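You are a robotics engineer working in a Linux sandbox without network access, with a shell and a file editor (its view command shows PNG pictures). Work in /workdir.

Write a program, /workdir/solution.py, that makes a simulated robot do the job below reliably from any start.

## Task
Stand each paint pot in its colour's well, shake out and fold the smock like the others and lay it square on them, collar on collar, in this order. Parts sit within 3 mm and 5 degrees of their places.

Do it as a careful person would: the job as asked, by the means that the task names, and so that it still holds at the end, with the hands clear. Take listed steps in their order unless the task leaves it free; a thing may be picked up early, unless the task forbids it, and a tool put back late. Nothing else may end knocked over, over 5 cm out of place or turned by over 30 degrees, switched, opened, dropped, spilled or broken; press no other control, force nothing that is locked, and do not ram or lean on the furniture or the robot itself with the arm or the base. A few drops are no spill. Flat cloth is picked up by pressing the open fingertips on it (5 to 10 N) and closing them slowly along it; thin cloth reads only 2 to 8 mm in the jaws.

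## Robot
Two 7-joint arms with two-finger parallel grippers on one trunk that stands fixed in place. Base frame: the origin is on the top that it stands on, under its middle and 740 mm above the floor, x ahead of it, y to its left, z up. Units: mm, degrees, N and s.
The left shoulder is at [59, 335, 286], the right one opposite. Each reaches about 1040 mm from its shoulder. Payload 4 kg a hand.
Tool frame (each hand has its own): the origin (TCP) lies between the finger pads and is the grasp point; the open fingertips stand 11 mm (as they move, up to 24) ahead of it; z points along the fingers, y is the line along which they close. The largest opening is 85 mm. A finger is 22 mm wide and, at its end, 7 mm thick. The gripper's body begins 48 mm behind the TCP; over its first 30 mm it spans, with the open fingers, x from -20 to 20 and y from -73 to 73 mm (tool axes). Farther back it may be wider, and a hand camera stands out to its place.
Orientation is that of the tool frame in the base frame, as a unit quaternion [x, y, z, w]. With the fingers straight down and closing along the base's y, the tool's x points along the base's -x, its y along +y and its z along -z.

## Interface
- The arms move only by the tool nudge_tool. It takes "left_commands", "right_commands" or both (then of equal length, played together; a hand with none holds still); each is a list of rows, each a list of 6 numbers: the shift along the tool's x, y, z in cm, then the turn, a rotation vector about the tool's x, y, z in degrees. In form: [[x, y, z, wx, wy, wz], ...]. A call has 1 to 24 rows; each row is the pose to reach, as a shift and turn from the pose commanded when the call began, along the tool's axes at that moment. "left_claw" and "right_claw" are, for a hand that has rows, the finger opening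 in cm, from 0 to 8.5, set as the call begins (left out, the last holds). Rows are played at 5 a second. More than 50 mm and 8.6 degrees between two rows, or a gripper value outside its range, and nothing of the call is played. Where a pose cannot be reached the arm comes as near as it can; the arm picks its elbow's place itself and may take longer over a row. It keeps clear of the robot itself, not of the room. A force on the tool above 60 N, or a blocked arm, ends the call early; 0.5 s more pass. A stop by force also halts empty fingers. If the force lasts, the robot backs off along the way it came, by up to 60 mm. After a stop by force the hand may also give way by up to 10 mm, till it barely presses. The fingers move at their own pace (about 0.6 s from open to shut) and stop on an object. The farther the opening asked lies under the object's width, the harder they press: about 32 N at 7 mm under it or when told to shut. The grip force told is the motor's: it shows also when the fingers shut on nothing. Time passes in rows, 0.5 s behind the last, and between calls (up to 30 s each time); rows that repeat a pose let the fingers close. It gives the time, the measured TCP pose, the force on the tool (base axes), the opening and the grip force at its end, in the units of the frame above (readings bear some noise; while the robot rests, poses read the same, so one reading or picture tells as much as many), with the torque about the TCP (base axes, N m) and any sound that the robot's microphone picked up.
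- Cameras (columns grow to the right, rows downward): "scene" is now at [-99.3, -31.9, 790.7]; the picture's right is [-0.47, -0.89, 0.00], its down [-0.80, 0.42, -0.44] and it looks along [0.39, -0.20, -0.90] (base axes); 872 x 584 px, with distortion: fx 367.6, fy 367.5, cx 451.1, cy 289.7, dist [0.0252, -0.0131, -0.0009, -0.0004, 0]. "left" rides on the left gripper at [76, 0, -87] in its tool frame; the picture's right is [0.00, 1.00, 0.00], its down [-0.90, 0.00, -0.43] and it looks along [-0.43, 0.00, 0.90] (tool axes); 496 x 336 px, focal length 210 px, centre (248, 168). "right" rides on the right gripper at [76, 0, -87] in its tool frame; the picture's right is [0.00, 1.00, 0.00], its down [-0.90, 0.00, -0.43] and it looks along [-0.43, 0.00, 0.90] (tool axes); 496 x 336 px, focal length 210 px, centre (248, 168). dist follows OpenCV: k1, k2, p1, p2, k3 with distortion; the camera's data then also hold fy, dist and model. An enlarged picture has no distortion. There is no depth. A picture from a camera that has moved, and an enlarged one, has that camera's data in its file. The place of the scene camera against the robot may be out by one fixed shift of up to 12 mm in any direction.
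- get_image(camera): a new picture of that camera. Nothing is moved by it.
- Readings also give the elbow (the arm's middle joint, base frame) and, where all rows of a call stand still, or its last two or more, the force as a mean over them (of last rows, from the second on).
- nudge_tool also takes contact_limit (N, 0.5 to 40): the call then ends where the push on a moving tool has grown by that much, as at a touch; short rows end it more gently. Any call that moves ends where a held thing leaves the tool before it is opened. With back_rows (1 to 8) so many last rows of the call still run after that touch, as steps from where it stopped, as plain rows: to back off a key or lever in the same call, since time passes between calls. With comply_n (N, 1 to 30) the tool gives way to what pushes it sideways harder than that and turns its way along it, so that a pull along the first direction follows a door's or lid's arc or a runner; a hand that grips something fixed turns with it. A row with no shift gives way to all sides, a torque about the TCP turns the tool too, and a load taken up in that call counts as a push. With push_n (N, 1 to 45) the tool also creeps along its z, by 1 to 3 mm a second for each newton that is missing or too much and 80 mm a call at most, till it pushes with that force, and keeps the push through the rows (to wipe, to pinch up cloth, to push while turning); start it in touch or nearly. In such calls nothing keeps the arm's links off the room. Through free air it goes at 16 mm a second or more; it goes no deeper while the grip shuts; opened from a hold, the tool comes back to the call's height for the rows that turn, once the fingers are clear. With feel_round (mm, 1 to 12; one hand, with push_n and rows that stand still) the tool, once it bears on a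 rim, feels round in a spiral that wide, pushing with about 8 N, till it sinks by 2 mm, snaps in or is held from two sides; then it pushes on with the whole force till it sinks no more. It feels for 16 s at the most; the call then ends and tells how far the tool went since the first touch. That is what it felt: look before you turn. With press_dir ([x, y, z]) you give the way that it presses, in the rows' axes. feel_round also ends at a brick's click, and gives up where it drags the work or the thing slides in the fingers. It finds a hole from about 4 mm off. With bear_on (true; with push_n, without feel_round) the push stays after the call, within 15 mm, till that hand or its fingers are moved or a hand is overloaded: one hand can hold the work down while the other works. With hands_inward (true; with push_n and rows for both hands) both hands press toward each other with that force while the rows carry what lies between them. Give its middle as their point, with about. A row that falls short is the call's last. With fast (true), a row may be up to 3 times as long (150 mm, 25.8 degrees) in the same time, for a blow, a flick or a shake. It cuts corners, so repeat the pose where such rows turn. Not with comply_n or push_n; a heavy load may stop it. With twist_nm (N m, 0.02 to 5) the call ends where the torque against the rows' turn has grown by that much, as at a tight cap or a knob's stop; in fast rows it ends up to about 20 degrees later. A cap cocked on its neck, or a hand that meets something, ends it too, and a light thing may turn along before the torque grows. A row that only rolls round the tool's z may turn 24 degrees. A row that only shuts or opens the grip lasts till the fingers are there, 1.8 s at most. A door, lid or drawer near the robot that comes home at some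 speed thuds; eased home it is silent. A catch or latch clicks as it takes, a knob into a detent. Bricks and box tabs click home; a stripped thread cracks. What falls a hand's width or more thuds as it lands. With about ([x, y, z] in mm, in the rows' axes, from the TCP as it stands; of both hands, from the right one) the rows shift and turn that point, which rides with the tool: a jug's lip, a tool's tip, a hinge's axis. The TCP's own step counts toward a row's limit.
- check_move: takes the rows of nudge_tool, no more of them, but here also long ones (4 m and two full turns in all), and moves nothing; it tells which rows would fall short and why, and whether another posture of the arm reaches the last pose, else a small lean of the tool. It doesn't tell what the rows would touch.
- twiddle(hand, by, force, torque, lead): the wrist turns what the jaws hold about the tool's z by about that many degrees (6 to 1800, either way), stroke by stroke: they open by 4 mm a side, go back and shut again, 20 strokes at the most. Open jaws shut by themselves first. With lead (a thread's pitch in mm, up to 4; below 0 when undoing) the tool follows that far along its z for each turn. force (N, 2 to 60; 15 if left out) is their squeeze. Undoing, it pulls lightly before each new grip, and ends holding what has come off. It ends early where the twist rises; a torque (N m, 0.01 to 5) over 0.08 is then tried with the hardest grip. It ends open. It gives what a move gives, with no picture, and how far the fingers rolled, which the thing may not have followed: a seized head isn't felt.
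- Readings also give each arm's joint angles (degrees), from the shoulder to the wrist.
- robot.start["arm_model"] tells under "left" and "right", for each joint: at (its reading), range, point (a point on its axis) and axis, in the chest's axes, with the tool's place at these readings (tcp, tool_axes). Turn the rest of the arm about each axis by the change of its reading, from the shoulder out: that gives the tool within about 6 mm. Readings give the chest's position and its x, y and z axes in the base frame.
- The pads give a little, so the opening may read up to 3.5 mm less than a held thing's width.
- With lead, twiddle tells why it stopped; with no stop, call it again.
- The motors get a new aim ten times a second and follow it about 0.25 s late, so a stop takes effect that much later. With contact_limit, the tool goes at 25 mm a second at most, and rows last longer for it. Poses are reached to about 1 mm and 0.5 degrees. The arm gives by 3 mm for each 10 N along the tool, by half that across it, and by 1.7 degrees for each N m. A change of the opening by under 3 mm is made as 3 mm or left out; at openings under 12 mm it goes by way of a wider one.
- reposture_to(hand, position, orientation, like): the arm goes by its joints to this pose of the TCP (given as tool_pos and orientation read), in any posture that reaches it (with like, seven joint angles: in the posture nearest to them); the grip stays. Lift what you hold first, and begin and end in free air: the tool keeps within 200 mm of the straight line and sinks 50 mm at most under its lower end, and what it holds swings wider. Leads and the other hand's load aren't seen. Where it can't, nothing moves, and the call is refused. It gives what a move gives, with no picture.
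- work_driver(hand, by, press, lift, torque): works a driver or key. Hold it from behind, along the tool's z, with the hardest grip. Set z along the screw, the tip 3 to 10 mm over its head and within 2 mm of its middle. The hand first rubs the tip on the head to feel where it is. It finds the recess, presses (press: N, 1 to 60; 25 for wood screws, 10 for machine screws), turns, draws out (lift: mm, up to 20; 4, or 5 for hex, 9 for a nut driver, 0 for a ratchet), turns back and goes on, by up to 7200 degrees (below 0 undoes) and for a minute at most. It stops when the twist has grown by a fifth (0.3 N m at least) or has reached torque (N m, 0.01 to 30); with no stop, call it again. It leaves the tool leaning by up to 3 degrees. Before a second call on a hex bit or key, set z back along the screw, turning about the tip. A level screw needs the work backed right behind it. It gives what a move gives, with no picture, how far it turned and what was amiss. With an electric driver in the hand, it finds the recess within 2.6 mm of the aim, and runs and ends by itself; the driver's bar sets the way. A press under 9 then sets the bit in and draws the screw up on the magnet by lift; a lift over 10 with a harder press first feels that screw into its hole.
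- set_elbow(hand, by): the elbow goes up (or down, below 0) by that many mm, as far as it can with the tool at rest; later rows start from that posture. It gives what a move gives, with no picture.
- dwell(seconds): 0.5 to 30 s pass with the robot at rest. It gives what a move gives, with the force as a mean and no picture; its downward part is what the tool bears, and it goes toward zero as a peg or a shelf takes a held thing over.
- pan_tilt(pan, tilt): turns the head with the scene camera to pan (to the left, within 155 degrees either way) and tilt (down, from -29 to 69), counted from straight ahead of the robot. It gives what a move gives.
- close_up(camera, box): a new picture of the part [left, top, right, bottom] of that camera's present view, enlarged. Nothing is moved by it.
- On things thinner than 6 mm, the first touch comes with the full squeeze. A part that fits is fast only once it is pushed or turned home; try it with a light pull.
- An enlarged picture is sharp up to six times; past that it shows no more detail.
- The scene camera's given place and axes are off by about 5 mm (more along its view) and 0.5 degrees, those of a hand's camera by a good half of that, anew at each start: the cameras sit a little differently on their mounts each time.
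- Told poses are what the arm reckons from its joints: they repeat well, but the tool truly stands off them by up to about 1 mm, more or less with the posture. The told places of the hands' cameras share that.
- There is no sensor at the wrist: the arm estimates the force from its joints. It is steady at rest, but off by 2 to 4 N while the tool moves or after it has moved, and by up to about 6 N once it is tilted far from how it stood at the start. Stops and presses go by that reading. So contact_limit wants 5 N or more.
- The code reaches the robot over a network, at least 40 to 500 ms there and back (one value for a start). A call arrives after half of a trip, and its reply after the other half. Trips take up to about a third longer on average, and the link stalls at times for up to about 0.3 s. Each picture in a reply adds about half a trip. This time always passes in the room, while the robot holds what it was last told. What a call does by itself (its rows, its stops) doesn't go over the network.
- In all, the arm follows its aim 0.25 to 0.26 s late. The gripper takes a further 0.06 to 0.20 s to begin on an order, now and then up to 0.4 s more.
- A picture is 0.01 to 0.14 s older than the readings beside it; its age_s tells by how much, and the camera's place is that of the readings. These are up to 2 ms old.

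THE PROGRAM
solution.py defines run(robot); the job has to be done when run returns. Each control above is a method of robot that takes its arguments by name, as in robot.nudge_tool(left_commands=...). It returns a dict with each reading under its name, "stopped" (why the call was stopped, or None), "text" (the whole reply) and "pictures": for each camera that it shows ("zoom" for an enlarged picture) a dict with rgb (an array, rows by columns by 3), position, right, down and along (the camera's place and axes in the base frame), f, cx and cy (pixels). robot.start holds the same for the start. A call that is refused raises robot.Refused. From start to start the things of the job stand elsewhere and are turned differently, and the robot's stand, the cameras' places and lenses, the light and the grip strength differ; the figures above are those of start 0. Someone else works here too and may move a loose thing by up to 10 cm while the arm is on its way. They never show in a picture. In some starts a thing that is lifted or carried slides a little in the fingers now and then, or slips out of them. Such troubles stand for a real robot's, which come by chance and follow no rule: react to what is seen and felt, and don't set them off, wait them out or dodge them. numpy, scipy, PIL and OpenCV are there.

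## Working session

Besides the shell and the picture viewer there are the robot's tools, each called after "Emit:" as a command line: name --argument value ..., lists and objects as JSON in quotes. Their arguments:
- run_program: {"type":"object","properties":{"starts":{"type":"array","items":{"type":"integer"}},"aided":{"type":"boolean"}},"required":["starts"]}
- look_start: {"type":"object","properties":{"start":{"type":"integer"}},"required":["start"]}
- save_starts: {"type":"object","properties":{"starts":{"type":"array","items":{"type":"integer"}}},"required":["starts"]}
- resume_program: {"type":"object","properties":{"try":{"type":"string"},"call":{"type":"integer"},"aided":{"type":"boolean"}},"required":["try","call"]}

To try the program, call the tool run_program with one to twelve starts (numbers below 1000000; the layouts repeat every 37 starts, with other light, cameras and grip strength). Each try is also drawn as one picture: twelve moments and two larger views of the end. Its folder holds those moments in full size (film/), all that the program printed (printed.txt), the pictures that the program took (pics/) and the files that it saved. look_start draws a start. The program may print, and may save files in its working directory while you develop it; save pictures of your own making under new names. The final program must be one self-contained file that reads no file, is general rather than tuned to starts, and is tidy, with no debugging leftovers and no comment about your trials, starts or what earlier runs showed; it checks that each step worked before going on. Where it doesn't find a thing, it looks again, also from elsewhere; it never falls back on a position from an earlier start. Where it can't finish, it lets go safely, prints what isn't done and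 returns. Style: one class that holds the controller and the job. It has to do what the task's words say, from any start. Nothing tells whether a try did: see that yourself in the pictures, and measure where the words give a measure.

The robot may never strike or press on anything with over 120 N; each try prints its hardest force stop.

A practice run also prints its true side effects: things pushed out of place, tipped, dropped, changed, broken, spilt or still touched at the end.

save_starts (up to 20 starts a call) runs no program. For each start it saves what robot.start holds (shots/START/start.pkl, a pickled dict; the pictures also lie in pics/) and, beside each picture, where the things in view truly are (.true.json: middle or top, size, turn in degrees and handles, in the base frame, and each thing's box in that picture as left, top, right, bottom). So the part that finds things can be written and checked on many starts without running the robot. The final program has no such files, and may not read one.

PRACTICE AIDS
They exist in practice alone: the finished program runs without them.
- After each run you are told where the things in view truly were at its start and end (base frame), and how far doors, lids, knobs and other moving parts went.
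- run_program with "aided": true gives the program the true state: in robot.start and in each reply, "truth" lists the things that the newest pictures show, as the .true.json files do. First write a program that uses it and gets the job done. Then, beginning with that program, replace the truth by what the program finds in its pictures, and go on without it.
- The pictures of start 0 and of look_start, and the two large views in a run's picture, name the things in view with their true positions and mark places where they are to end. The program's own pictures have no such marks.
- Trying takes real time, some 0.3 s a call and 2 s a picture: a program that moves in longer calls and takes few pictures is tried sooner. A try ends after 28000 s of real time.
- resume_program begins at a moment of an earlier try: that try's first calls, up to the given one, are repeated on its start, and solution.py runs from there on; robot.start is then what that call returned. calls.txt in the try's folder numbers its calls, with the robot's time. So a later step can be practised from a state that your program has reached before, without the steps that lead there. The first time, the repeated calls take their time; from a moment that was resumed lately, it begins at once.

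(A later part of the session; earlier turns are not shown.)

```bash
cd /workdir && head -c 29000 src/d_cloth.py
```

```text
    # ---------------------------------------------------------------- finding the smocks

    def overlook(self, point, yaw=0):
        """A close view of what lies round a point, from straight above with the right hand's camera."""
        self.park('left')
        self.travel('right', self.view_pose('right', np.r_[point, 0], 560, bearing(self.forward) + yaw), 85, 200)
        return self.look('right')

    def cloth_patches(self, picture, height, pile=None):
        """Plane points, where the picture shows the table off the holder and a pile, and the patches of cloth there."""
        points = grid(picture['position'], 520, 3)
        tones = sample(picture, lifted(points, height))
        known = np.isfinite(tones[..., 0]) & self.on_table(points, 2) & (self.off_holder(points) > 9)
        if pile is not None:
            known &= outside(points, pile, FOLDED) > 20
        cloth = tidy(tidy(yellow(tones) & known, 0, 1), 3, 1)
        return points, known, [patch for patch in blobs(cloth) if patch.sum() > 250]

    def find_pile(self):
        """Finds the pile's middle and the heading of its collars; true if found."""
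        places = [self.holder() + self.spot(80, aside) for aside in (-730, -560, -880)]
        for place in places if self.pile is None else [self.pile[:2]] + places:
            picture = self.overlook(place, -90)
            points, _, patches = self.cloth_patches(picture, PILE_TOP)
            self.keep('pile', picture, centre=place, z=PILE_TOP)
            for patch in patches + [part for patch in patches for part in blobs(tidy(patch, 0, 15))]:
                middle, size, angle = cv2.minAreaRect(points[patch].astype(np.float32))
                if (patch.sum() * 9 > 0.85 * np.prod(size) and norm(np.sort(size) - FOLDED - 10) < 45
                        and (self.smock is None or norm(self.smock - middle) > 100)):
                    frames = [np.r_[middle, wrap(angle + 90 * (size[1] > size[0]) + turn)] for turn in (0, 180)]
                    if self.pile is None:
                        zoom = self.enlarge('right', picture, np.r_[middle, PILE_TOP], 140)
                        frame = max(frames, key=lambda frame: seams(zoom, frame))
                    else:
                        frame = min(frames, key=lambda frame: abs(wrap(frame[2] - self.pile[2])))
                    # The thin neck hardly shows, so the middle is measured from the fold.
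                    self.pile = np.r_[placed([0, np.clip(FOLDED[1] - 4 - max(size), 0, 12) / 2], frame), frame[2]]
                    self.note('pile', self.pile, size)
                    return True
        return False

    def bench(self):
        """The free stretch of table between the pots and the pile: its left and right end and its depth."""
        corners = placed(grid((0, 0), 1, 2).reshape(-1, 2) * (FOLDED / 2 + 20), self.pile)
        depth = self.far - self.shoulder['right'][:2] @ self.forward - 88
        return self.holder() @ self.leftward - 105, (corners @ self.leftward).max(), depth

    def find_smock(self, height=8):
        """The points of the loose smock, those of its outline, and the picture of it; None if not found."""
        left, right, _ = self.bench()
        bench = self.spot(self.far - 210, (left + right) / 2)
        places = [self.smock, self.pile[:2] - 300 * self.forward, bench, bench - 300 * self.forward, self.lane()]
        for point in [place for place in places if place is not None]:
            for _ in range(3):
                behind = abs(wrap(bearing(point - self.shoulder['right'][:2]) - bearing(self.forward))) > 70
                picture = self.overlook(point, -90 * behind)
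                points, known, patches = self.cloth_patches(picture, height, self.pile)
                if not patches:
                    break
                self.smock = points[patches[0]].mean(0)
                if norm(self.smock - point) < 90:
                    self.keep('smock', picture, pile=self.pile, centre=self.smock, z=height)
                    return points[patches[0]], outline_of(points, known, patches[0]), picture
                point = self.smock
        return None

    def folded_to(self, length, height):
        """Points, frame (at the left end) and size of the smock if it is an oblong of this length, else None."""
        found = self.find_smock(height)
        if not found:
            return None
        cells = found[0]
        frame, size = boxed(cells, bearing(-self.leftward))
        bulge, fill = abs(local(cells, frame)[:, 0]).max() - size[0] / 2, len(cells) * 9 / np.prod(size)
        self.note('folded', frame, size, 'neck %.0f bulge %.0f fill %.2f' % (local(neck_middle(cells, frame, -1), frame)[0], bulge, fill))
        square = (abs(size - [PACKAGE[0], length]) < [19, 22]).all() and bulge < 17 and fill > 0.83
        return (cells, frame, size) if square else None

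    def lies_square(self, leeway):
        """Whether the smock on the pile is smooth, keeps to the pile's edges and has its collar on theirs."""
        picture = self.overlook(self.pile[:2], -90)
        top = PILE_TOP + 17
        points, _, patches = self.cloth_patches(picture, top)
        self.keep('final', picture, centre=self.pile[:2], z=PILE_TOP + 17, reach=180)
        if not patches:
            return False
        cells = points[patches[0]]
        edges = sides(local(cells, self.pile), range(-85, 100, 5))
        neck, clearness = find_collar(picture, self.pile, top)
        flaws = np.r_[outside(cells, self.pile, FOLDED).max() - 19, (edges - np.median(edges, 0)).max() - 11,
                      abs(neck - [0, NECK_ON_PILE]) - 21, 2 * wrinkles(patch_tones(picture, self.pile, [0, -15], [68, 50], top)) - 16]
        self.note('overhang', np.r_[local(cells, self.pile).max(0), -local(cells, self.pile).min(0)] - np.tile(FOLDED / 2, 2), 'neck', neck, round(clearness, 1), flaws)
        return clearness > 1.5 and (flaws < leeway).all()

    # ---------------------------------------------------------------- handling cloth

    def pinch_is_free(self, p):
        """Whether the open hand at a pose keeps clear of the pots, their holder, the pile and the wall."""
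        points = hand_points(p, 45)
        holder = np.maximum(self.off_holder(points[:, :2]), points[:, 2] - HOLDER_TOP).min()
        pile = np.maximum(outside(points[:, :2], self.pile, PILE_BOARD), points[:, 2] - PILE_TOP).min()
        return min(self.room(p, 45, None) - 8, holder - 3, pile - 3, self.wall_room(p)) > 0

    def pinch_poses(self, hand, point, closing, later=(np.zeros(6),)):
        """Costs and poses for a pinch with the jaws closing about along a heading.

        The wrist must be able to follow some later shifts and turns, each with its lean.
        """
        options = []
        for twist, side, pitch in itertools.product(range(-60, 61, 15), (90, -90), range(-32, 33, 8)):
            p = pose(point, point[2], closing + twist + side, heading(closing + twist + side) * pitch)
            roll = self.posture(hand, p)[3]
            rolls = [roll + q[3] + wrap(self.posture(hand, np.r_[p[:4], 0, 0] + q)[3] - roll - q[3]) for q in later]
            if abs(roll) < 140 and np.abs(rolls).max() < 155:
                if self.in_reach(hand, p) and self.in_reach(hand, p + [0, 0, 40, 0, 0, 0]) and self.pinch_is_free(p):
                    options.append((abs(twist) / 15 + abs(pitch) / 10 + abs(roll) / 200 + heading(p[3]) @ self.leftward / 2, p))
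        return options

    def pinch_at(self, grips, opening):
        """Pinches with each hand at its grip (the arguments of pinch_poses); true if all hold."""
        choices = itertools.product(*(self.pinch_poses(h, *grip) for h, grip in grips.items()))
        for choice in sorted(choices, key=lambda choice: sum(cost for cost, _ in choice))[:4000]:
            poses = {h: p for h, (_, p) in zip(grips, choice)}
            if len(poses) == 1 or self.gap(poses) > ARM_GAP:
                self.note('pinch', poses)
                if self.pinch(poses, opening):
                    return True
                break
        self.put_down()
        return False

    def pinch(self, poses, opening):
        """Presses open fingertips on the cloth and shuts them; true if each hand has some."""
        ways = {}
        for hand, p in poses.items():
            self.raise_elbow(hand)
            here = self.where(hand)
            ways[hand] = [pose(here, max(here[2], 130), here[3], here[4:]), pose(p, 130, p[3], p[4:]), p + [0, 0, 22, 0, 0, 0]]
        if not self.move(ways, dict.fromkeys(poses, opening)):
            return False
        self.move(poses, step=8, contact_limit=10)
        for _ in range(5):
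            self.grip(dict.fromkeys(poses), 3, push_n=7)
            if min(self.state[h + '_wrist_force'][2] for h in poses) > 4:
                break
        self.grip(dict.fromkeys(poses, 0), 2, push_n=7)
        return self.holds_cloth(*poses)

    def holds_cloth(self, *hands):
        return all(0.9 < self.width(hand) < 25 for hand in hands)

    def release(self, way=np.zeros(2)):
        """Lets the cloth go, strokes its end down along a way and lifts the hands off it."""
        hands = [h for h in HANDS if self.width(h) < 25]
        if hands:
            self.grip(dict.fromkeys(hands, 30), 2)
            steps = [np.r_[way * length, rise, 0, 0, 0] for length, rise in ((30, 4), (40, 30), (40, 110))]
            self.move({h: list(self.where(h) + steps) for h in hands}, step=28)

    def put_down(self, way=np.zeros(2)):
        """Lets the cloth go; if it is still up in the air, it is first laid on the bench."""
        high = [h for h in HANDS if self.holds_cloth(h) and self.where(h)[2] > 130]
        if high:
            for hand in set(HANDS) - set(high):
                self.park(hand)
            left, _, depth = self.bench()
            here = np.mean([self.where(h)[:3] for h in high], 0)
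            marks = [np.r_[self.spot(self.far - back, left - 230), z] for back, z in ((80, max(here[2], 300)), (min(depth, 320), 70))]
            self.move({h: [self.where(h) + np.r_[mark - here, 0, 0, 0] for mark in marks] for h in high})
            self.smock = self.spot(self.far - 200, left - 230)
        self.release(way)

    def carry(self, ahead, heights, span, middle, yaws, lean=0):
        """Poses of both hands, this far apart along the table, at their places past its edge and their heights."""
        ahead, heights = np.broadcast_to(ahead, 2), np.broadcast_to(heights, 2)
        return {h: pose(self.spot(self.far + ahead[i], middle + (0.5 - i) * span), heights[i], yaws[i], lean * self.forward)
                for i, h in enumerate(HANDS)}

    def follow(self, stations, **options):
        return self.move({h: [station[h] for station in stations] for h in HANDS}, **options)

    # ---------------------------------------------------------------- shaking out

    def tip_grip(self, hand, cells, origin, size=30):
        """The pinch at the cloth's farthest tip from a point, of those that a hand can reach."""
        for cell in cells[np.argsort(-norm(cells - origin))[::max(25, len(cells) // 60)]]:
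            tip = cells[norm(cells - cell) < size].mean(0)
            grip = lifted(tip, 7), bearing(tip - origin) + 90
            if self.on_table(tip, 12) and self.pinch_poses(hand, *grip):
                break
        return {hand: grip}

    def take_ends(self, grip, middle):
        """Lifts the smock off its middle by one grip, trails it and takes its farthest tip as well; true if both hold."""
        left, _, _ = self.bench()
        if not self.pinch_at(grip, 45):
            return False
        base, along = self.shoulder['right'][:2], bearing(self.forward)
        start = self.spot(self.far - 90, left + 65)
        way = [pose(middle, self.where('right')[2] + 300, self.where('right')[3])]
        for angle in np.linspace(bearing(middle - base), bearing(start - base), 4)[:-1]:
            way.append(pose(base + heading(angle) * np.clip(norm(middle - base), 380, 500), 620, angle))
        self.move({'right': way + [pose(start, 600, along - 30)]})
        self.move({'right': [pose(start, 400, along - 60), pose(self.spot(self.far - 150, left - 455), 200, along - 90)]})
        self.smock = self.spot(self.far - 150, left - 200)
        if self.holds_cloth('right'):
            self.travel('left', self.view_pose('left', np.r_[self.spot(self.far - 140, left - 110), 0], 450, along - 90), 85)
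            picture = self.look('left')
            self.keep('tail', picture, pile=self.pile, centre=self.smock, cam='left')
            points, _, patches = self.cloth_patches(picture, 8, self.pile)
            if patches:
                return self.pinch_at(self.tip_grip('left', points[patches[0]], self.where('right')[:2]), 45)
        self.put_down()
        return False

    def shake_out(self, middle, rise, longest):
        """Lifts the smock past the table's edge, pulls it taut and shakes it; gives the span and yaws, or None."""
        first, second = (self.where(h) for h in HANDS)
        turn = wrap(bearing(self.leftward) - bearing(first[:2] - second[:2]))
        yaws = [first[3] + turn, second[3] + turn]
        span = norm(first[:3] - second[:3]) - 15
        self.move({h: pose(p, max(p[2], 150), p[3]) for h, p in zip(HANDS, (first, second))})
        for ahead, height in ((-60, 400), (55, 420)):
            if not self.holds_cloth(*HANDS):
                return None
            self.follow([self.carry(ahead, height + rise, span, middle, yaws)])
        self.follow([self.carry(55, 420 + rise, longest, middle, yaws)], step=6, contact_limit=5)
        span = norm(self.where('left')[:2] - self.where('right')[:2]) - 10
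        self.follow([self.carry(55, 420 + rise, span, middle, yaws)])
        self.note('span', span)
        if self.holds_cloth(*HANDS):
            swings = [np.r_[self.forward * 55, -25, 0, 0, 0], np.r_[self.forward * -25, 15, 0, 0, 0]]
            self.play({h: [self.where(h) + s for s in swings * 3] + [self.where(h)] * 5 for h in HANDS}, fast=True)
        return (span, yaws) if self.holds_cloth(*HANDS) else None

    def lay_open(self):
        """Shakes out the smock that both hands hold by its ends and draws it in over the table's edge."""
        left, right, depth = self.bench()
        middle = left - 255
        held = self.shake_out(middle, np.zeros(2), 540)
        if held:
            span, yaws = held
            end = -min(depth, 360)
            short = min(span, left - right - 30)
            self.follow([self.carry(40, 230, span, middle, yaws), self.carry(-170, 200, span, middle, yaws),
                         self.carry(end + 20, 70, span, middle, yaws),
                         self.carry(end, 14, short, min(middle + (span - short) / 2, left - 15 - short / 2), yaws)], step=35)
            self.smock = self.spot(self.far - 190, middle)
        self.put_down()

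    def side_grips(self, cells, frame, side):
        """The pinches at one side's hem corner and on top of its sleeve."""
        flat = local(cells, frame) * [side, 1]
        corner = flat[((flat @ [1, -1]) - 3 * np.maximum(norm(flat - HALF_OUTLINE[1]) - 50, 0)).argmax()]
        corner = placed(flat[norm(flat - corner) < 28].mean(0) * [side, 1], frame)
        normal = heading(55)
        for lateral in range(SLEEVE_GRIP, 140, -5):
            seam = np.array([lateral, np.interp(lateral, *HALF_OUTLINE[[5, 4]].T)])
            strip = flat[(abs((flat - seam) @ across(normal)) < 5) & (norm(flat - seam) < 40)]
            seam = placed((seam + (((strip - seam) @ normal).max(initial=-40) - 8) * normal) * [side, 1], frame)
            if self.on_table(seam, 22):
                break
        return {'left': (lifted(corner, 7), frame[2] - 90 * side), 'right': (lifted(seam, 7), frame[2] - 55 * side)}

    def lay_side(self, frame):
        """Shakes out the smock that is held by one side, draws it in over the table's edge and folds that side in.

        True if the whole length of that side was stretched between the hands.
        """
        left, right, depth = self.bench()
        rise = np.array([22, abs(local(self.where('right')[:2], frame)[0]) - 138])
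        middle = np.clip(right + 251, left - 205, left - 183)
        held = self.shake_out(middle, rise, 370)
        if held:
            span, yaws = held[0] - 16, held[1]
            fold = max(-355, -depth)
            self.follow([self.carry(40, 230 + rise, span, middle, yaws), self.carry(-170, 200 + rise, span, middle, yaws),
                         self.carry(fold, 95 + 1.3 * rise, span, middle, yaws)], step=35)
            landing = fold + 38 + rise
            self.follow([self.carry(fold, 48 + rise, span, middle, yaws, -5),
                         self.carry(landing - 15, 32 + rise / 3, span, middle, yaws, -28),
                         self.carry(landing, 18, span, middle, yaws, -35)], step=18)
            self.smock = self.spot(self.far + fold + 150, middle - 40)
        taut = bool(held) and held[0] > 349 and self.holds_cloth(*HANDS)
        self.put_down(self.forward)
        return taut

    # ---------------------------------------------------------------- folding

    def fold_over(self, frame, goal, line, height):
        """Draws the pinched smock from its frame to another and folds what is held over a line; true if both hands held on.

        The line (offset, heading) is given in the smock's frame.
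        """
        ways = {}
        for hand in HANDS:
            here = self.where(hand)
            grip = local(here[:2], frame)
            start, end = placed([grip, mirrored(grip, *line)[0]], goal)
            way, yaw = end - start, here[3] + wrap(goal[2] - frame[2])
            ways[hand] = [pose(0.9 * here[:2] + 0.1 * start, 35, here[3], here[4:]), pose(start, 35, yaw)]
            ways[hand] += [pose(start + share * way, height + rise * norm(way) / 2, yaw, -lean * way / norm(way))
                           for share, rise, lean in ((0.2, 0.5, 0), (0.5, 0.7, 10), (0.8, 0.4, 28), (1, 0, 35))]
        self.move({h: poses[:2] for h, poses in ways.items()}, step=30)
        self.move({h: poses[2:] for h, poses in ways.items()}, step=22)
        held = self.holds_cloth(*HANDS)
        self.release(way / norm(way))
        return held

    def lane(self):
        """Where the collar end is to lie when the smock is folded: between the holder and the table's edge."""
        ahead = self.far - 118
        shoulder = self.shoulder['left'][:2]
        return self.spot(ahead, shoulder @ self.leftward - np.sqrt(595 ** 2 - (ahead - shoulder @ self.forward) ** 2))

    def fold_far_side(self, frame, crease, neck):
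        """Folds in the held side of a smock whose near side is folded in, and draws it in line with the lane."""
        taper = np.degrees((np.clip(2 * neck + 14, PACKAGE[0] - 2, PACKAGE[0] + 12) - HEM_WIDTH) / 2 / 340)
        hem = frame[:2] - (mirrored(frame[:2], *crease)[1] + HEM_WIDTH / 2) * heading(crease[1])
        goal = np.r_[hem + self.forward * ((self.lane() - hem) @ self.forward), bearing(-self.leftward)]
        self.smock = placed([0, PACKAGE[1]], goal)
        return self.fold_over(np.r_[hem, crease[1] + 90 + taper], goal, (HEM_WIDTH / 2 + 11, 180 + taper), 18)

    def fold_sides(self):
        """Shakes the smock out and lays it anew till it is flat and face down, then folds its sides in; true if done."""
        taut, misses = False, 0
        for turn in range(18):
            found = self.find_smock()
            if not found:
                return False
            self.memo()
            cells, outline, picture = found
            frame, crease, misfit = fit_smock(outline, straight_side(cells, bearing(-self.forward)))
            side = min((1, -1), key=lambda s: mirrored(placed([[160 * s, 0], [190 * s, 338]], frame), *crease)[1].max())
            hem, neck = -mirrored(np.array([placed([0, 25], frame), neck_middle(cells, frame, side)]), *crease)[1]
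            tucked = max(norm(cells - tip).min() for tip in placed(HALF_OUTLINE[6] * [[1, 1], [-1, 1]], frame))
            body = patch_tones(picture, frame, [70 * side, 135], [60, 95], 8)
            flaws = np.array([misfit - 5, abs(hem - 79) - 14, abs(neck - 85) - 11, tucked - 14, wrinkles(body) - 5.5])
            self.note('fit', frame, np.array(crease), 'misfit %.1f hem %.0f neck %.0f area %.0f' % (misfit, hem, neck, len(cells) * .09), flaws, paint(body).sum() > 35, taut)
            spread = misfit < 8 and len(cells) * 9 > 60000
            if not spread or misses > 1 or heading(frame[2]) @ self.leftward > 0:
                origin = cells.mean(0) + 300 * spread * -heading(frame[2])
                taut = False
                held = self.take_ends(self.tip_grip('right', cells, origin, 32 + 10 * misses), cells.mean(0))
                if held:
                    self.lay_open()
            else:
                held = self.pinch_at(self.side_grips(cells, frame, side), 30)
                neat = (flaws < turn * np.array([0.1, 0.6, 0.6, 1, 0.25])).all()
                if held and taut and neat and paint(body).sum() < 35:
                    return self.fold_far_side(frame, crease, neck)
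                taut = self.lay_side(frame) if held else taut
            misses = 0 if held else misses + 1
        return False

    def end_grips(self, cells, frame, height, later):
        """The pinches at both corners of a folded smock's end (the frame's origin); the left hand takes the far one."""
        flat = local(cells, frame)
        edges = np.percentile(flat[flat[:, 1] < 40, 0], [3, 97])
        corners = edges.mean() + np.clip(np.ptp(edges) / 2 - 4, 66, 72) * np.array([-1, 1])
        points = placed([[side, flat[abs(flat[:, 0] - side) < 8, 1].min(initial=20) + 8] for side in corners], frame)
        points = sorted(points, key=lambda point: -point @ self.forward)
        return {h: (lifted(point, height), frame[2], later) for h, point in zip(HANDS, points)}

    def fold_hem(self):
        """Draws the strip into the lane and folds its hem up toward the collar; true if done."""
        for _ in range(3):
            strip = self.folded_to(HALF_OUTLINE[:, 1].max(), 8)
            if not strip:
                return False
            self.memo()
            cells, frame, size = strip
            if not abs(local(neck_middle(cells, frame, -1), frame)[0]) < 20:
                return False
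            goal = np.r_[self.lane() + size[1] * self.leftward, bearing(-self.leftward)]
            crease = size[1] - PACKAGE[1] - 14
            later = [pose(placed([0, along], goal) - frame[:2], 0, 0, lean * self.leftward) for along, lean in ((0, 0), (2 * crease, 35))]
            if self.pinch_at(self.end_grips(cells, frame, 10, later), 30):
                self.smock = self.lane() + self.leftward * PACKAGE[1] / 2
                return self.fold_over(frame, goal, (crease, 90), 26)
        return False

    # ---------------------------------------------------------------- piling

    def push_board(self, goal, side, gap):
        """Pushes the pile's board toward a frame by a long edge, going down this far behind it.

        Both open fingers push, which steers it. Where that is out of reach, the shut fingers push it a short way.
        """
        def behind(frame, distance, z):
            way = side * heading(frame[2] + 90)
            return pose(frame[:2] - way * (PILE_BOARD[0] / 2 + 11 + distance), z, bearing(-way), lean * way)

        opening, low = 85, -9
        for lean in (8, 0, -8):
            if self.in_reach('right', behind(self.pile, gap, 20)):
                break
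        else:
            opening, low, goal = 0, 8, np.r_[placed([-110 * side, 0], self.pile), self.pile[2]]
        self.travel('right', behind(self.pile, gap, 130), opening, 170)
        self.move({'right': behind(self.pile, gap, low + 30)}, step=22, contact_limit=15)
        if self.move({'right': behind(self.pile, gap, low)}, step=8, contact_limit=10):
            frames = steered(self.pile, goal, side)
            self.move({'right': [behind(frame, 0, low) for frame in frames]}, step=17)
            self.pile = frames[-1]
        self.move({'right': [behind(self.pile, gap, self.where('right')[2] + 3), behind(self.pile, gap + 15, 170)]})

    def slide_pile(self, goal):
        """Slides the pile on its board along the table to a frame; true if it is seen there."""
        side = np.sign((goal[:2] - self.pile[:2]) @ heading(self.pile[2] + 90))
        for gap in (15, 15, 15, 6, 24):
            if side * (goal[:2] - self.pile[:2]) @ heading(goal[2] + 90) < 25:
                break
            self.push_board(goal, side, gap)
            if not self.find_pile():
                return False
        return abs(local(self.pile[:2], goal)[0]) < 35 and abs(wrap(self.pile[2] - goal[2])) < 22

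    def landing(self, frame, size):
        """Where the pile is to stand for both hands to reach it, beside the folded smock."""
        aside = min(placed([0, size[1]], frame) @ self.leftward - 140, self.holder() @ self.leftward - 265)
        ahead = max(self.pile[:2] @ self.forward, self.shoulder['right'][:2] @ self.forward + 280)
        return np.r_[self.spot(min(ahead, self.far - 135), aside), bearing(-self.forward)]

    def turn_onto_pile(self, frame, size, turn):
        """Lifts the smock that is held by its fold (the frame's origin), turns it and draws it onto the pile."""
        first = {h: self.where(h) for h in HANDS}
        span = norm(first['left'][:2] - first['right'][:2]) + 2

        def station(middle, z, angle, lean=0):
            return {h: pose(middle + side * span / 2 * heading(frame[2] + 90 + angle), z, first[h][3] + angle * (1 - 30 / turn),
                            lean * heading(frame[2] + angle)) for h, side in zip(HANDS, (1, -1))}

        outward = -heading(self.pile[2])
        top, near, end = placed([0, 140], frame), self.pile[:2] - 150 * outward, size[1] / 2 - 33
        lift = [station(placed([0, along], frame), z, 0) for along, z in ((25, 70), (70, 150), (130, 230), (140, 300))]
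        swing = [station(top + share * (near - top), 305, turn * min(1, 1.5 * share)) for share in (1 / 3, 2 / 3, 1)]
        lay = [station(self.pile[:2] + along * outward, PILE_TOP + z, turn, lean) for along, z, lean in (
            (-150, size[1] - 30, 0), (-105, size[1] - 35, 0), (end - 115, 140, 0), (end - 55, 90, 12), (end - 15, 45, 25), (end, 20, 30))]
        self.follow(lift + swing, step=42)
        self.follow(lay, step=26)
        held = self.holds_cloth(*HANDS)
        self.release(outward)
        self.smock = None
        return held

    def stack(self, leeway):
        """Lays the folded smock on the pile, which stands beside it; true if it lies square there."""
        for _ in range(3):
            package = self.folded_to(PACKAGE[1], 28)
            if not package:
                return False
            self.memo()
            cells, frame, size = package
            turn = wrap(self.pile[2] - frame[2] + 180)
            later = [pose(placed([0, 60], self.pile) - frame[:2], 0, turn - 30)]
            if self.pinch_at(self.end_grips(cells, frame, 20, later), 45):
                return self.turn_onto_pile(frame, size, turn) and self.lies_square(leeway)
        return False

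    def take_off_pile(self):
        """Takes the smock back from the pile, unless most of it is seen beside it."""
        for _ in range(3):
            found = self.find_smock()
            if found and len(found[0]) * 9 > 15000:
                return
            middle = placed([0, 40], self.pile)
            if self.take_ends({'right': (lifted(middle, PILE_TOP + 15), self.pile[2])}, middle):
                self.lay_open()
                return

    def put_smock_away(self):
        """Shakes out, folds and piles the smock, anew if it comes out untidy; gives what isn't done."""
        if not self.find_pile():
            return ['the pile was not found, so the smock is not folded']
        home = self.pile
        for attempt in range(ATTEMPTS):
            if attempt:
                self.take_off_pile()
            package = self.fold_sides() and self.fold_hem() and self.folded_to(PACKAGE[1], 28)
            stacked = package and self.find_pile() and self.slide_pile(self.landing(*package[1:])) and self.stack(attempt)
            self.memo()
            self.slide_pile(home)
            away = norm(self.pile[:2] - home[:2])
            if stacked or away > 80:
                break
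        return ['the smock does not lie neatly folded on the pile'] * (not stacked) + ['the pile is out of place'] * int(away > 50)

    # ---------------------------------------------------------------- the job

    def run(self):
        if not self.survey():
            print('Not done: the table and the wells were not found, so nothing was moved.')
            return
        for hand in HANDS:
            self.unwind(hand)
        self.find_wall(self.look('left'))
        self.note('wall', self.left, self.holder() @ self
```

```bash
cd /workdir && tail -c +29001 src/d_cloth.py
```

```text
.leftward + 530)
        undone = ['the smock is not folded']
        if all(self.calibrate(hand) or self.calibrate(hand) for hand in HANDS) and self.stand_pots():
            undone = self.put_smock_away()
            self.check_wells(COLOURS)
            if len(self.seated) < len(COLOURS):
                self.stand_pots()
        undone += [f'the {colour} pot is not in its well' for colour in COLOURS if colour not in self.seated]
        for hand in HANDS:
            self.park(hand)
        print(f'Not done: {"; ".join(undone)}.' if undone else 'Done.')
```

```bash
cd /workdir && ls runs | tail -14; for s in 22 33 36 0 1; do echo "=== $s"; grep -E "NOTE (fit|span|folded|overhang|seated|route)|LATE|SHORT" runs/043_start$s/log.txt | cut -c1-220 | grep -v "route\|seated" ; done
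```

```text
041_start9
042_start19
043_start0
043_start1
043_start12
043_start13
043_start18
043_start22
043_start30
043_start33
043_start34
043_start36
043_start6
043_start7
=== 22
   SHORT {'right': array([216.5, -25.6,  38.5,  60. ,   0. ,   0. ])}
   SHORT {'right': array([156.2, -25.2,  38.5,  45. ,   0. ,   0. ])}
   SHORT {'right': array([320.1, 162.1,   5.7, 345. ,   0. ,  -0. ])}
   SHORT {'right': array([325. , 170.6,  21.6,  60. ,  27.5,  47.6])}
   SHORT {'right': array([ 154.3, -142.8,   39.8,   60. ,   -5. ,   -8.7])}
   SHORT {'right': array([325.4, 170.8,  21.6,  60. ,  27.5,  47.6])}
   SHORT {'right': array([154.5, -85.1,  39.1,  75. ,   0. ,   0. ])}
   SHORT {'left': array([ 146.4, -155.1,   39.6,  315. ,   -7.1,    7.1])}
NOTE fit [  126.5 -1149.9   104.2] [ 306.2 -167.5] misfit 11.8 hem 180 neck 140 area 294 [ 6.8 87.1 44.  34.  -0.3] True False
   SHORT {'left': array([ 532.6, -176.1,  420. ,  -90.4,    0. ,    0. ]), 'right': array([ 532.6, -716.1,  420. ,  -79.5,    0. ,    0. ])}
NOTE span 445.1949417469934
NOTE fit [ 404.2 -464.3  177. ] [-147.7 -183.5] misfit 3.3 hem 259 neck 1 area 945 [ -1.7 166.1  73.1 124.    2.4] True False
   SHORT {'left': array([ 532.6, -176.1,  420. ,  -90.3,    0. ,    0. ]), 'right': array([ 532.6, -716.1,  420. ,  -92.2,    0. ,    0. ])}
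NOTE span 456.5809486592461
NOTE fit [  19.6 -300.4  309. ] [-152.4 -184.5] misfit 3.9 hem -92 neck 188 area 785 [ -1.1 157.   91.8  17.5  -1.9] True False
NOTE span 359.0830882131806
NOTE fit [ 247.3 -217.1  267.8] [-135.3 -178.5] misfit 3.2 hem 105 neck 74 area 1111 [-1.8 11.6 -0.4 -6.6  1.9] True False
NOTE span 359.61850915088775
NOTE fit [ 231.9 -191.7  268.5] [-160.  -181.5] misfit 3.0 hem 77 neck 87 area 1038 [ -2.  -11.9  -9.4  -4.2   1.2] False True
   SHORT {'left': array([ 532.6, -189.1,  442. ,  -98. ,    0. ,    0. ]), 'right': array([ 532.6, -559.1,  477.3, -133.3,    0. ,    0. ])}
NOTE span 355.9270966325436
NOTE fit [ 227.3 -193.5  268.5] [-179.9 -184. ] misfit 3.4 hem 61 neck 84 area 1011 [ -1.6   3.6  -9.6 -10.4   5.5] True True
NOTE span 359.1593370705553
NOTE fit [ 236.3 -190.6  267. ] [-150.8 -179.5] misfit 4.4 hem 82 neck 73 area 1040 [ -0.6 -10.7   1.    7.4   4.4] False True
NOTE span 359.9638568671972
NOTE fit [ 227.  -195.2  267. ] [-146. -180.] misfit 3.0 hem 80 neck 62 area 1006 [ -2.  -13.3  11.9  -9.7   3.9] True True
NOTE span 359.00516092496065
NOTE fit [ 213.6 -186.4  273. ] [-157.7 -180. ] misfit 5.4 hem 57 neck 106 area 1004 [ 0.4  7.7 10.2  7.8  7. ] False True
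NOTE span 359.74157784246137
NOTE fit [ 225.9 -191.6  267.8] [-158.2 -181.5] misfit 4.6 hem 72 neck 71 area 990 [ -0.4  -7.3   2.5 -11.2   2.2] True True
NOTE span 358.22521773698185
NOTE fit [ 213.6 -187.8  272.2] [-146.1 -180. ] misfit 5.3 hem 68 neck 85 area 971 [  0.3  -3.5 -10.5 -12.3   2.6] False True
NOTE span 358.57421690022323
=== 33
   SHORT {'right': array([219. , -26.1,  38.7,  60. ,   0. ,   0. ])}
   SHORT {'left': array([ 218.6, -144.7,   38.5,  285. ,    0. ,   -0. ])}
   SHORT {'left': array([ 159.6, -143.9,   38.1,  315. ,    0. ,   -0. ])}
   SHORT {'left': array([158.5, -85.5,  37.1, 285. ,   0. ,  -0. ])}
NOTE fit [   82.1 -1175.     93. ] [  90.7 -180.5] misfit 11.6 hem 182 neck 130 area 294 [ 6.6 88.5 33.8 29.1 -2.1] True False
   SHORT {'left': array([ 529.5, -196.7,  420. ,  -89.7,    0. ,    0. ]), 'right': array([ 529.5, -736.7,  420. ,  -70.5,    0. ,    0. ])}
NOTE span 476.5428444813357
NOTE fit [  20.2 -325.9  312.8] [-154.1 -183.5] misfit 3.7 hem -96 neck 194 area 838 [ -1.3 160.9  98.4  -0.5  -2.2] True False
   SHORT {'left': array([ 529.5, -231.7,  442. ,  -82. ,    0. ,    0. ]), 'right': array([ 529.5, -601.7,  472.9, -132. ,    0. ,    0. ])}
NOTE span 349.11458673361517
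NOTE fit [ 201.6 -240.6  276. ] [-130.3 -177.5] misfit 4.5 hem 62 neck 81 area 1028 [-0.5  2.9 -7.  -6.5 -0.2] True True
   SHORT {'left': array([ 529.5, -231.7,  442. , -102. ,    0. ,    0. ]), 'right': array([ 529.5, -601.7,  485.4, -136.5,    0. ,    0. ])}
NOTE span 351.9687671816699
NOTE fit [ 232.7 -238.1  270. ] [-148.7 -180. ] misfit 3.7 hem 84 neck 87 area 1105 [ -1.3  -9.   -9.  -12.9  -3.3] False True
NOTE folded [ 357.8 -240.7  -89.1] [175.3 432.4] neck 7 bulge 10 fill 0.96
NOTE folded [364.9  20.7 -86.7] [186.1 219.9] neck 13 bulge 4 fill 0.91
NOTE folded [365.   21.6 -86.5] [186.  222.4] neck 15 bulge 4 fill 0.90
NOTE overhang [19.4  4.7 25.6  0.3] neck [ 46. 109.] 6.1 [  6.6   1.   25.  -19.   -6.8]
NOTE fit [ 309.6 -731.5  125.2] [ 167.1 -145. ] misfit 10.8 hem 1 neck -17 area 289 [ 5.8 63.9 90.6 50.3 -5.5] True False
NOTE fit [  61.4 -661.1   72.8] [-182.1 -188. ] misfit 12.3 hem -25 neck 58 area 327 [  7.3  90.3  16.4 116.4  -1.4] True False
   SHORT {'right': array([ 128.3, -443.6,    7. ,   -5. ,  -31.9,    2.8])}
NOTE fit [ 285.6 -805.6  115.5] [ 133.4 -150. ] misfit 10.7 hem -20 neck -4 area 351 [ 5.7 85.1 78.1 41.2 -4.4] True False
NOTE span 527.3460704807178
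=== 36
   SHORT {'right': array([266.3,  22.1,  39. ,  60. ,   0. ,   0. ])}
   SHORT {'right': array([265.9, -93.3,  39.3,  45. ,   0. ,   0. ])}
   SHORT {'right': array([205. ,  21.9,  38.7,  45. ,   0. ,   0. ])}
   SHORT {'right': array([370. , 209.7,  21. ,  60. ,   0. ,   0. ])}
   SHORT {'right': array([205.6, -94.1,  40.2,  45. ,   0. ,   0. ])}
   SHORT {'right': array([ 375.1, -190.7,  105. ,  268.5,    0.9,   35. ])}
   SHORT {'right': array([300.1, 209.7,   5.7, 465. ,  -0. ,   0. ])}
   SHORT {'right': array([375. , 218.2,  21.6,  60. ,  27.5,  47.6])}
   SHORT {'right': array([205.9, -35.5,  38.5,  60. ,   0. ,   0. ])}
NOTE fit [   49.8 -1143.6    75. ] [-260.6 -201.8] misfit 11.9 hem 206 neck 135 area 288 [  6.9 113.5  38.9  39.5  -5.5] True False
   SHORT {'left': array([ 579.2, -120.7,  420. ,  -88.4,    0. ,    0. ]), 'right': array([ 586.3, -660.6,  420. ,  -92.7,    0. ,    0. ])}
NOTE span 485.8610963541091
NOTE fit [  40.9 -272.5  317.2] [-159.7 -181.8] misfit 4.4 hem -92 neck 208 area 948 [ -0.6 156.7 111.8 -10.7  -1.2] True False
NOTE span 358.61003246367744
NOTE fit [ 242.2 -172.9  273.8] [-167.3 -178.2] misfit 5.6 hem 70 neck 96 area 1033 [ 0.6 -5.5  0.5  5.1 -3.1] False True
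NOTE span 359.52733111231953
NOTE fit [ 245.  -158.1  270. ] [-177.2 -179.8] misfit 4.5 hem 67 neck 64 area 969 [-0.5 -1.9 10.1 15.1 -1.4] True True
NOTE span 358.57002204886345
NOTE fit [ 254.7 -173.2  267.8] [-172.3 -179.8] misfit 3.7 hem 81 neck 78 area 1021 [ -1.3 -12.4  -3.6   4.8  -3.7] False True
NOTE span 356.44858813954505
NOTE fit [ 236.9 -161.9  270. ] [-170.2 -179.8] misfit 2.3 hem 66 neck 69 area 993 [ -2.7  -0.9   5.4 -11.6  -0.4] True True
NOTE span 357.1875630832578
NOTE fit [ 238.5 -167.6  270. ] [-166.4 -179.2] misfit 3.2 hem 70 neck 76 area 1013 [-1.8 -4.6 -2.1 -5.9 -1.1] False True
NOTE folded [ 418.  -155.7  -90.6] [170.9 431.7] neck 13 bulge 7 fill 0.96
NOTE folded [412.9  65.4 -89.6] [175.9 213.4] neck 7 bulge 8 fill 0.95
NOTE folded [412.8  64.1 -89.4] [177.8 210.7] neck 9 bulge 9 fill 0.96
NOTE overhang [15.3  6.2  2.7 -7.2] neck [-16. 123.] 5.8 [ -3.7   7.   -5.   -5.  -10.6]
   SHORT {'left': array([ 579.2, -120.7,  420. ,  -88.3,    0. ,    0. ]), 'right': array([ 586.3, -660.6,  420. ,  -81.2,    0. ,    0. ])}
NOTE span 368.3646947211421
=== 0
   SHORT {'right': array([216.9, 223.4,  38.4,  60. ,   5. ,   8.7])}
   SHORT {'right': array([152.3, 225.1,  74.5, 330. , -17.3,  10. ])}
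   SHORT {'right': array([159.3, 314.7, 105. ,   0. , -20. ,  -0. ])}
   SHORT {'right': array([318.3, -70.4,  21.6, 105. , -14.2,  53.1])}
   SHORT {'right': array([156.5, 165.7,  38.7,  45. ,   7.1,   7.1])}
   SHORT {'right': array([156.6, 108.2,  39.1,  75. ,   2.6,   9.7])}
   SHORT {'left': array([320.5, 419.8,  21.6,  90. ,   0. ,  55. ])}
   SHORT {'left': array([320.5, 419.8,  21.6,  90. ,   0. ,  55. ])}
   SHORT {'left': array([217.8, 107.1,  39.2, 315. ,   0. ,  -0. ])}
   SHORT {'right': array([153.2, 226. ,  40. , 315. , -14.1,  14.1])}
NOTE fit [-164.6 -328.7  279.8] [ 216.  -170.5] misfit 11.8 hem -0 neck 5 area 291 [ 6.8 65.5 69.1 41.7 -3.5] True False
   SHORT {'left': array([534.4,  75.1, 420. , -89.8,   0. ,   0. ]), 'right': array([ 534.4, -464.9,  420. ,  -71.7,    0. ,    0. ])}
NOTE span 429.04533488301655
NOTE fit [ 66.8 -29.  308.2] [-128.2 -178.5] misfit 6.5 hem -47 neck 196 area 879 [  1.5 112.2 100.5  -3.6  -0.7] True False
   SHORT {'left': array([ 534.4,   40.1,  442. , -109.7,    0. ,    0. ]), 'right': array([ 534.4, -329.9,  469.6, -144.7,    0. ,    0. ])}
NOTE span 353.92194549067233
NOTE fit [161.7  45.3 279. ] [-125.  -176.5] misfit 3.6 hem 42 neck 78 area 989 [ -1.4  23.4  -4.3 -12.2   2.1] True True
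   SHORT {'left': array([ 534.4,   40.1,  442. , -100.5,    0. ,    0. ]), 'right': array([ 534.4, -329.9,  483.9, -135.6,    0. ,    0. ])}
NOTE span 354.0055990979963
NOTE fit [223.5  26.7 269.2] [-145.5 -180. ] misfit 4.0 hem 78 neck 81 area 1057 [ -1.  -12.7  -7.  -10.1   4.2] False True
   SHORT {'left': array([ 534.4,   40.1,  442. , -100.2,    0. ,    0. ]), 'right': array([ 534.4, -329.9,  482.3, -135.2,    0. ,    0. ])}
NOTE span 317.5456536185435
NOTE fit [209.2  43.4 276. ] [-131.6 -176.5] misfit 6.0 hem 81 neck 82 area 1065 [  1.  -12.1  -7.5   6.5  -2.1] True False
   SHORT {'left': array([ 534.4,   40.1,  442. , -100.5,    0. ,    0. ]), 'right': array([ 534.4, -329.9,  485.3, -135.4,    0. ,    0. ])}
NOTE span 348.9327946848601
NOTE fit [194.8  37.9 275.2] [-140.8 -179. ] misfit 3.5 hem 56 neck 96 area 1027 [-1.5  8.5  0.4 -8.9  0.1] False False
   SHORT {'left': array([534.4,  40.1, 442. , -99.4,   0. ,   0. ]), 'right': array([ 534.4, -329.9,  480.8, -134.2,    0. ,    0. ])}
NOTE span 356.88450198186246
NOTE fit [209.   40.4 274.5] [-143.6 -179. ] misfit 3.0 hem 68 neck 93 area 1073 [ -2.   -2.5  -2.8 -12.6   0.1] True True
NOTE span 359.47360280171847
NOTE fit [ 291.2 -365.   113.2] [-148.2 -178. ] misfit 6.8 hem 121 neck -27 area 962 [  1.8  28.1 101.2  62.    5.1] False True
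   SHORT {'left': array([534.4,  75.1, 420. , -90.4,   0. ,   0. ]), 'right': array([ 534.4, -464.9,  420. ,  -73. ,    0. ,    0. ])}
NOTE span 395.9315264619087
NOTE fit [  49.2 -376.1   52.5] [-116.4 -177.5] misfit 5.1 hem -68 neck 175 area 909 [  0.1 132.6  79.3  -8.3   9.3] True False
   SHORT {'left': array([534.4,  75.1, 420. , -89.8,   0. ,   0. ]), 'right': array([ 534.4, -464.9,  420. ,  -91.9,    0. ,    0. ])}
NOTE span 482.35341185423
NOTE fit [252.3 -23.5 239.2] [-120. -179.] misfit 4.2 hem 119 neck -38 area 860 [ -0.8  25.7 112.1 118.7  -2.8] False False
NOTE span 357.6287370849533
NOTE fit [214.8  40.3 272.2] [-143.8 -179. ] misfit 2.5 hem 72 neck 76 area 1035 [-2.5 -7.2 -2.5 -6.8 -0.3] True True
   SHORT {'left': array([534.4,  40.1, 442. , -97.8,   0. ,   0. ]), 'right': array([ 534.4, -329.9,  477.1, -132.9,    0. ,    0. ])}
NOTE span 326.9480254126076
=== 1
   SHORT {'right': array([319.2,  74.2,  39.2,  60. ,   0. ,   0. ])}
   SHORT {'right': array([259.1,  74.3,  39.1,  45. ,   0. ,   0. ])}
   SHORT {'right': array([258.9,  16.1,  39.3,  60. ,   0. ,   0. ])}
   SHORT {'right': array([258.9, -42.2,  39.2,  60. ,   0. ,   0. ])}
   SHORT {'right': array([318.7, -41.9,  39.9,  45. ,   0. ,   0. ])}
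NOTE fit [  146.1 -1076.     81. ] [-218.1  164.8] misfit 11.5 hem 203 neck 134 area 290 [  6.5 110.2  38.   35.2  -5.5] True False
   SHORT {'left': array([630.8, -75.2, 420. , -89.8,   0. ,  -0. ]), 'right': array([ 628.5, -615.2,  420. ,  -94.4,    0. ,   -0. ])}
NOTE span 484.3526673870107
NOTE fit [ 103.1 -219.6  317.2] [-198.7  179.3] misfit 3.6 hem -74 neck 221 area 1001 [ -1.4 139.1 125.1 -11.2  -2. ] True False
NOTE span 355.97401516594573
NOTE fit [ 286.8 -129.3  270. ] [-216.3  181.3] misfit 5.7 hem 67 neck 80 area 998 [ 0.7 -2.  -5.7 10.7  0.3] False True
NOTE span 358.73943319309575
NOTE fit [ 298.7 -108.2  268.5] [-220.3  179.8] misfit 3.0 hem 78 neck 69 area 1056 [ -2.  -13.4   4.7 -12.7  -2.3] True True
NOTE span 358.40801617186787
NOTE fit [ 307.  -119.8  270. ] [-224.6  180.3] misfit 5.0 hem 82 neck 85 area 1046 [  0.  -11.2 -10.5  15.3   1.4] False True
NOTE span 358.79861265242306
NOTE fit [ 281.  -110.8  272.2] [-213.3  180.8] misfit 3.1 hem 67 neck 63 area 1040 [-1.9 -1.8 10.9 -8.3  2.5] True True
NOTE span 359.00678126555874
NOTE fit [ 294.9 -113.6  271.5] [-221.3  180.3] misfit 4.5 hem 74 neck 89 area 1033 [-0.5 -8.7 -7.4 -9.6  2.2] False True
NOTE span 358.4789049519595
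NOTE fit [ 297.1 -119.1  268.5] [-223.3  179.8] misfit 3.1 hem 74 neck 73 area 1021 [ -1.9  -8.8   1.4 -12.5   4.5] True True
NOTE span 358.37961511704884
NOTE fit [ 290.7 -117.4  270.8] [-223.7  179.8] misfit 4.2 hem 68 neck 85 area 1015 [ -0.8  -3.  -10.8  -4.2   5.1] False True
NOTE span 358.1739749756403
NOTE fit [ 297.6 -105.2  271.5] [-229.2  179.3] misfit 3.2 hem 71 neck 93 area 1053 [ -1.8  -5.7  -3.  -12.4   3.8] True True
NOTE span 358.95688660328824
NOTE fit [ 284.1 -110.8  273.8] [-217.7  180.8] misfit 3.7 hem 66 neck 96 area 1035 [-1.3 -1.2 -0.  -9.4  3.9] False True
NOTE span 357.83954953937086
NOTE fit [ 294.9 -107.   270.8] [-227.6  179.3] misfit 2.5 hem 69 neck 88 area 1045 [ -2.5  -4.4  -7.9 -10.5   4.2] True True
NOTE span 358.1120476858279
NOTE fit [ 272.9 -110.5  275.2] [-215.1  181.3] misfit 4.5 hem 57 neck 96 area 995 [-0.5  8.  -0.4 -4.1  4.9] False True
NOTE span 358.25664644629455
NOTE fit [ 291.2 -100.6  270.8] [-224.5  178.8] misfit 3.7 hem 70 neck 91 area 1013 [ -1.3  -4.7  -5.5 -11.2   1.4] True True
NOTE span 359.29853315550235
NOTE fit [ 285.4 -105.8  273. ] [-222.   179.8] misfit 5.2 hem 65 neck 94 area 994 [ 0.2 -0.2 -1.9 -7.   5.2] False True
NOTE span 359.40965490473894
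```

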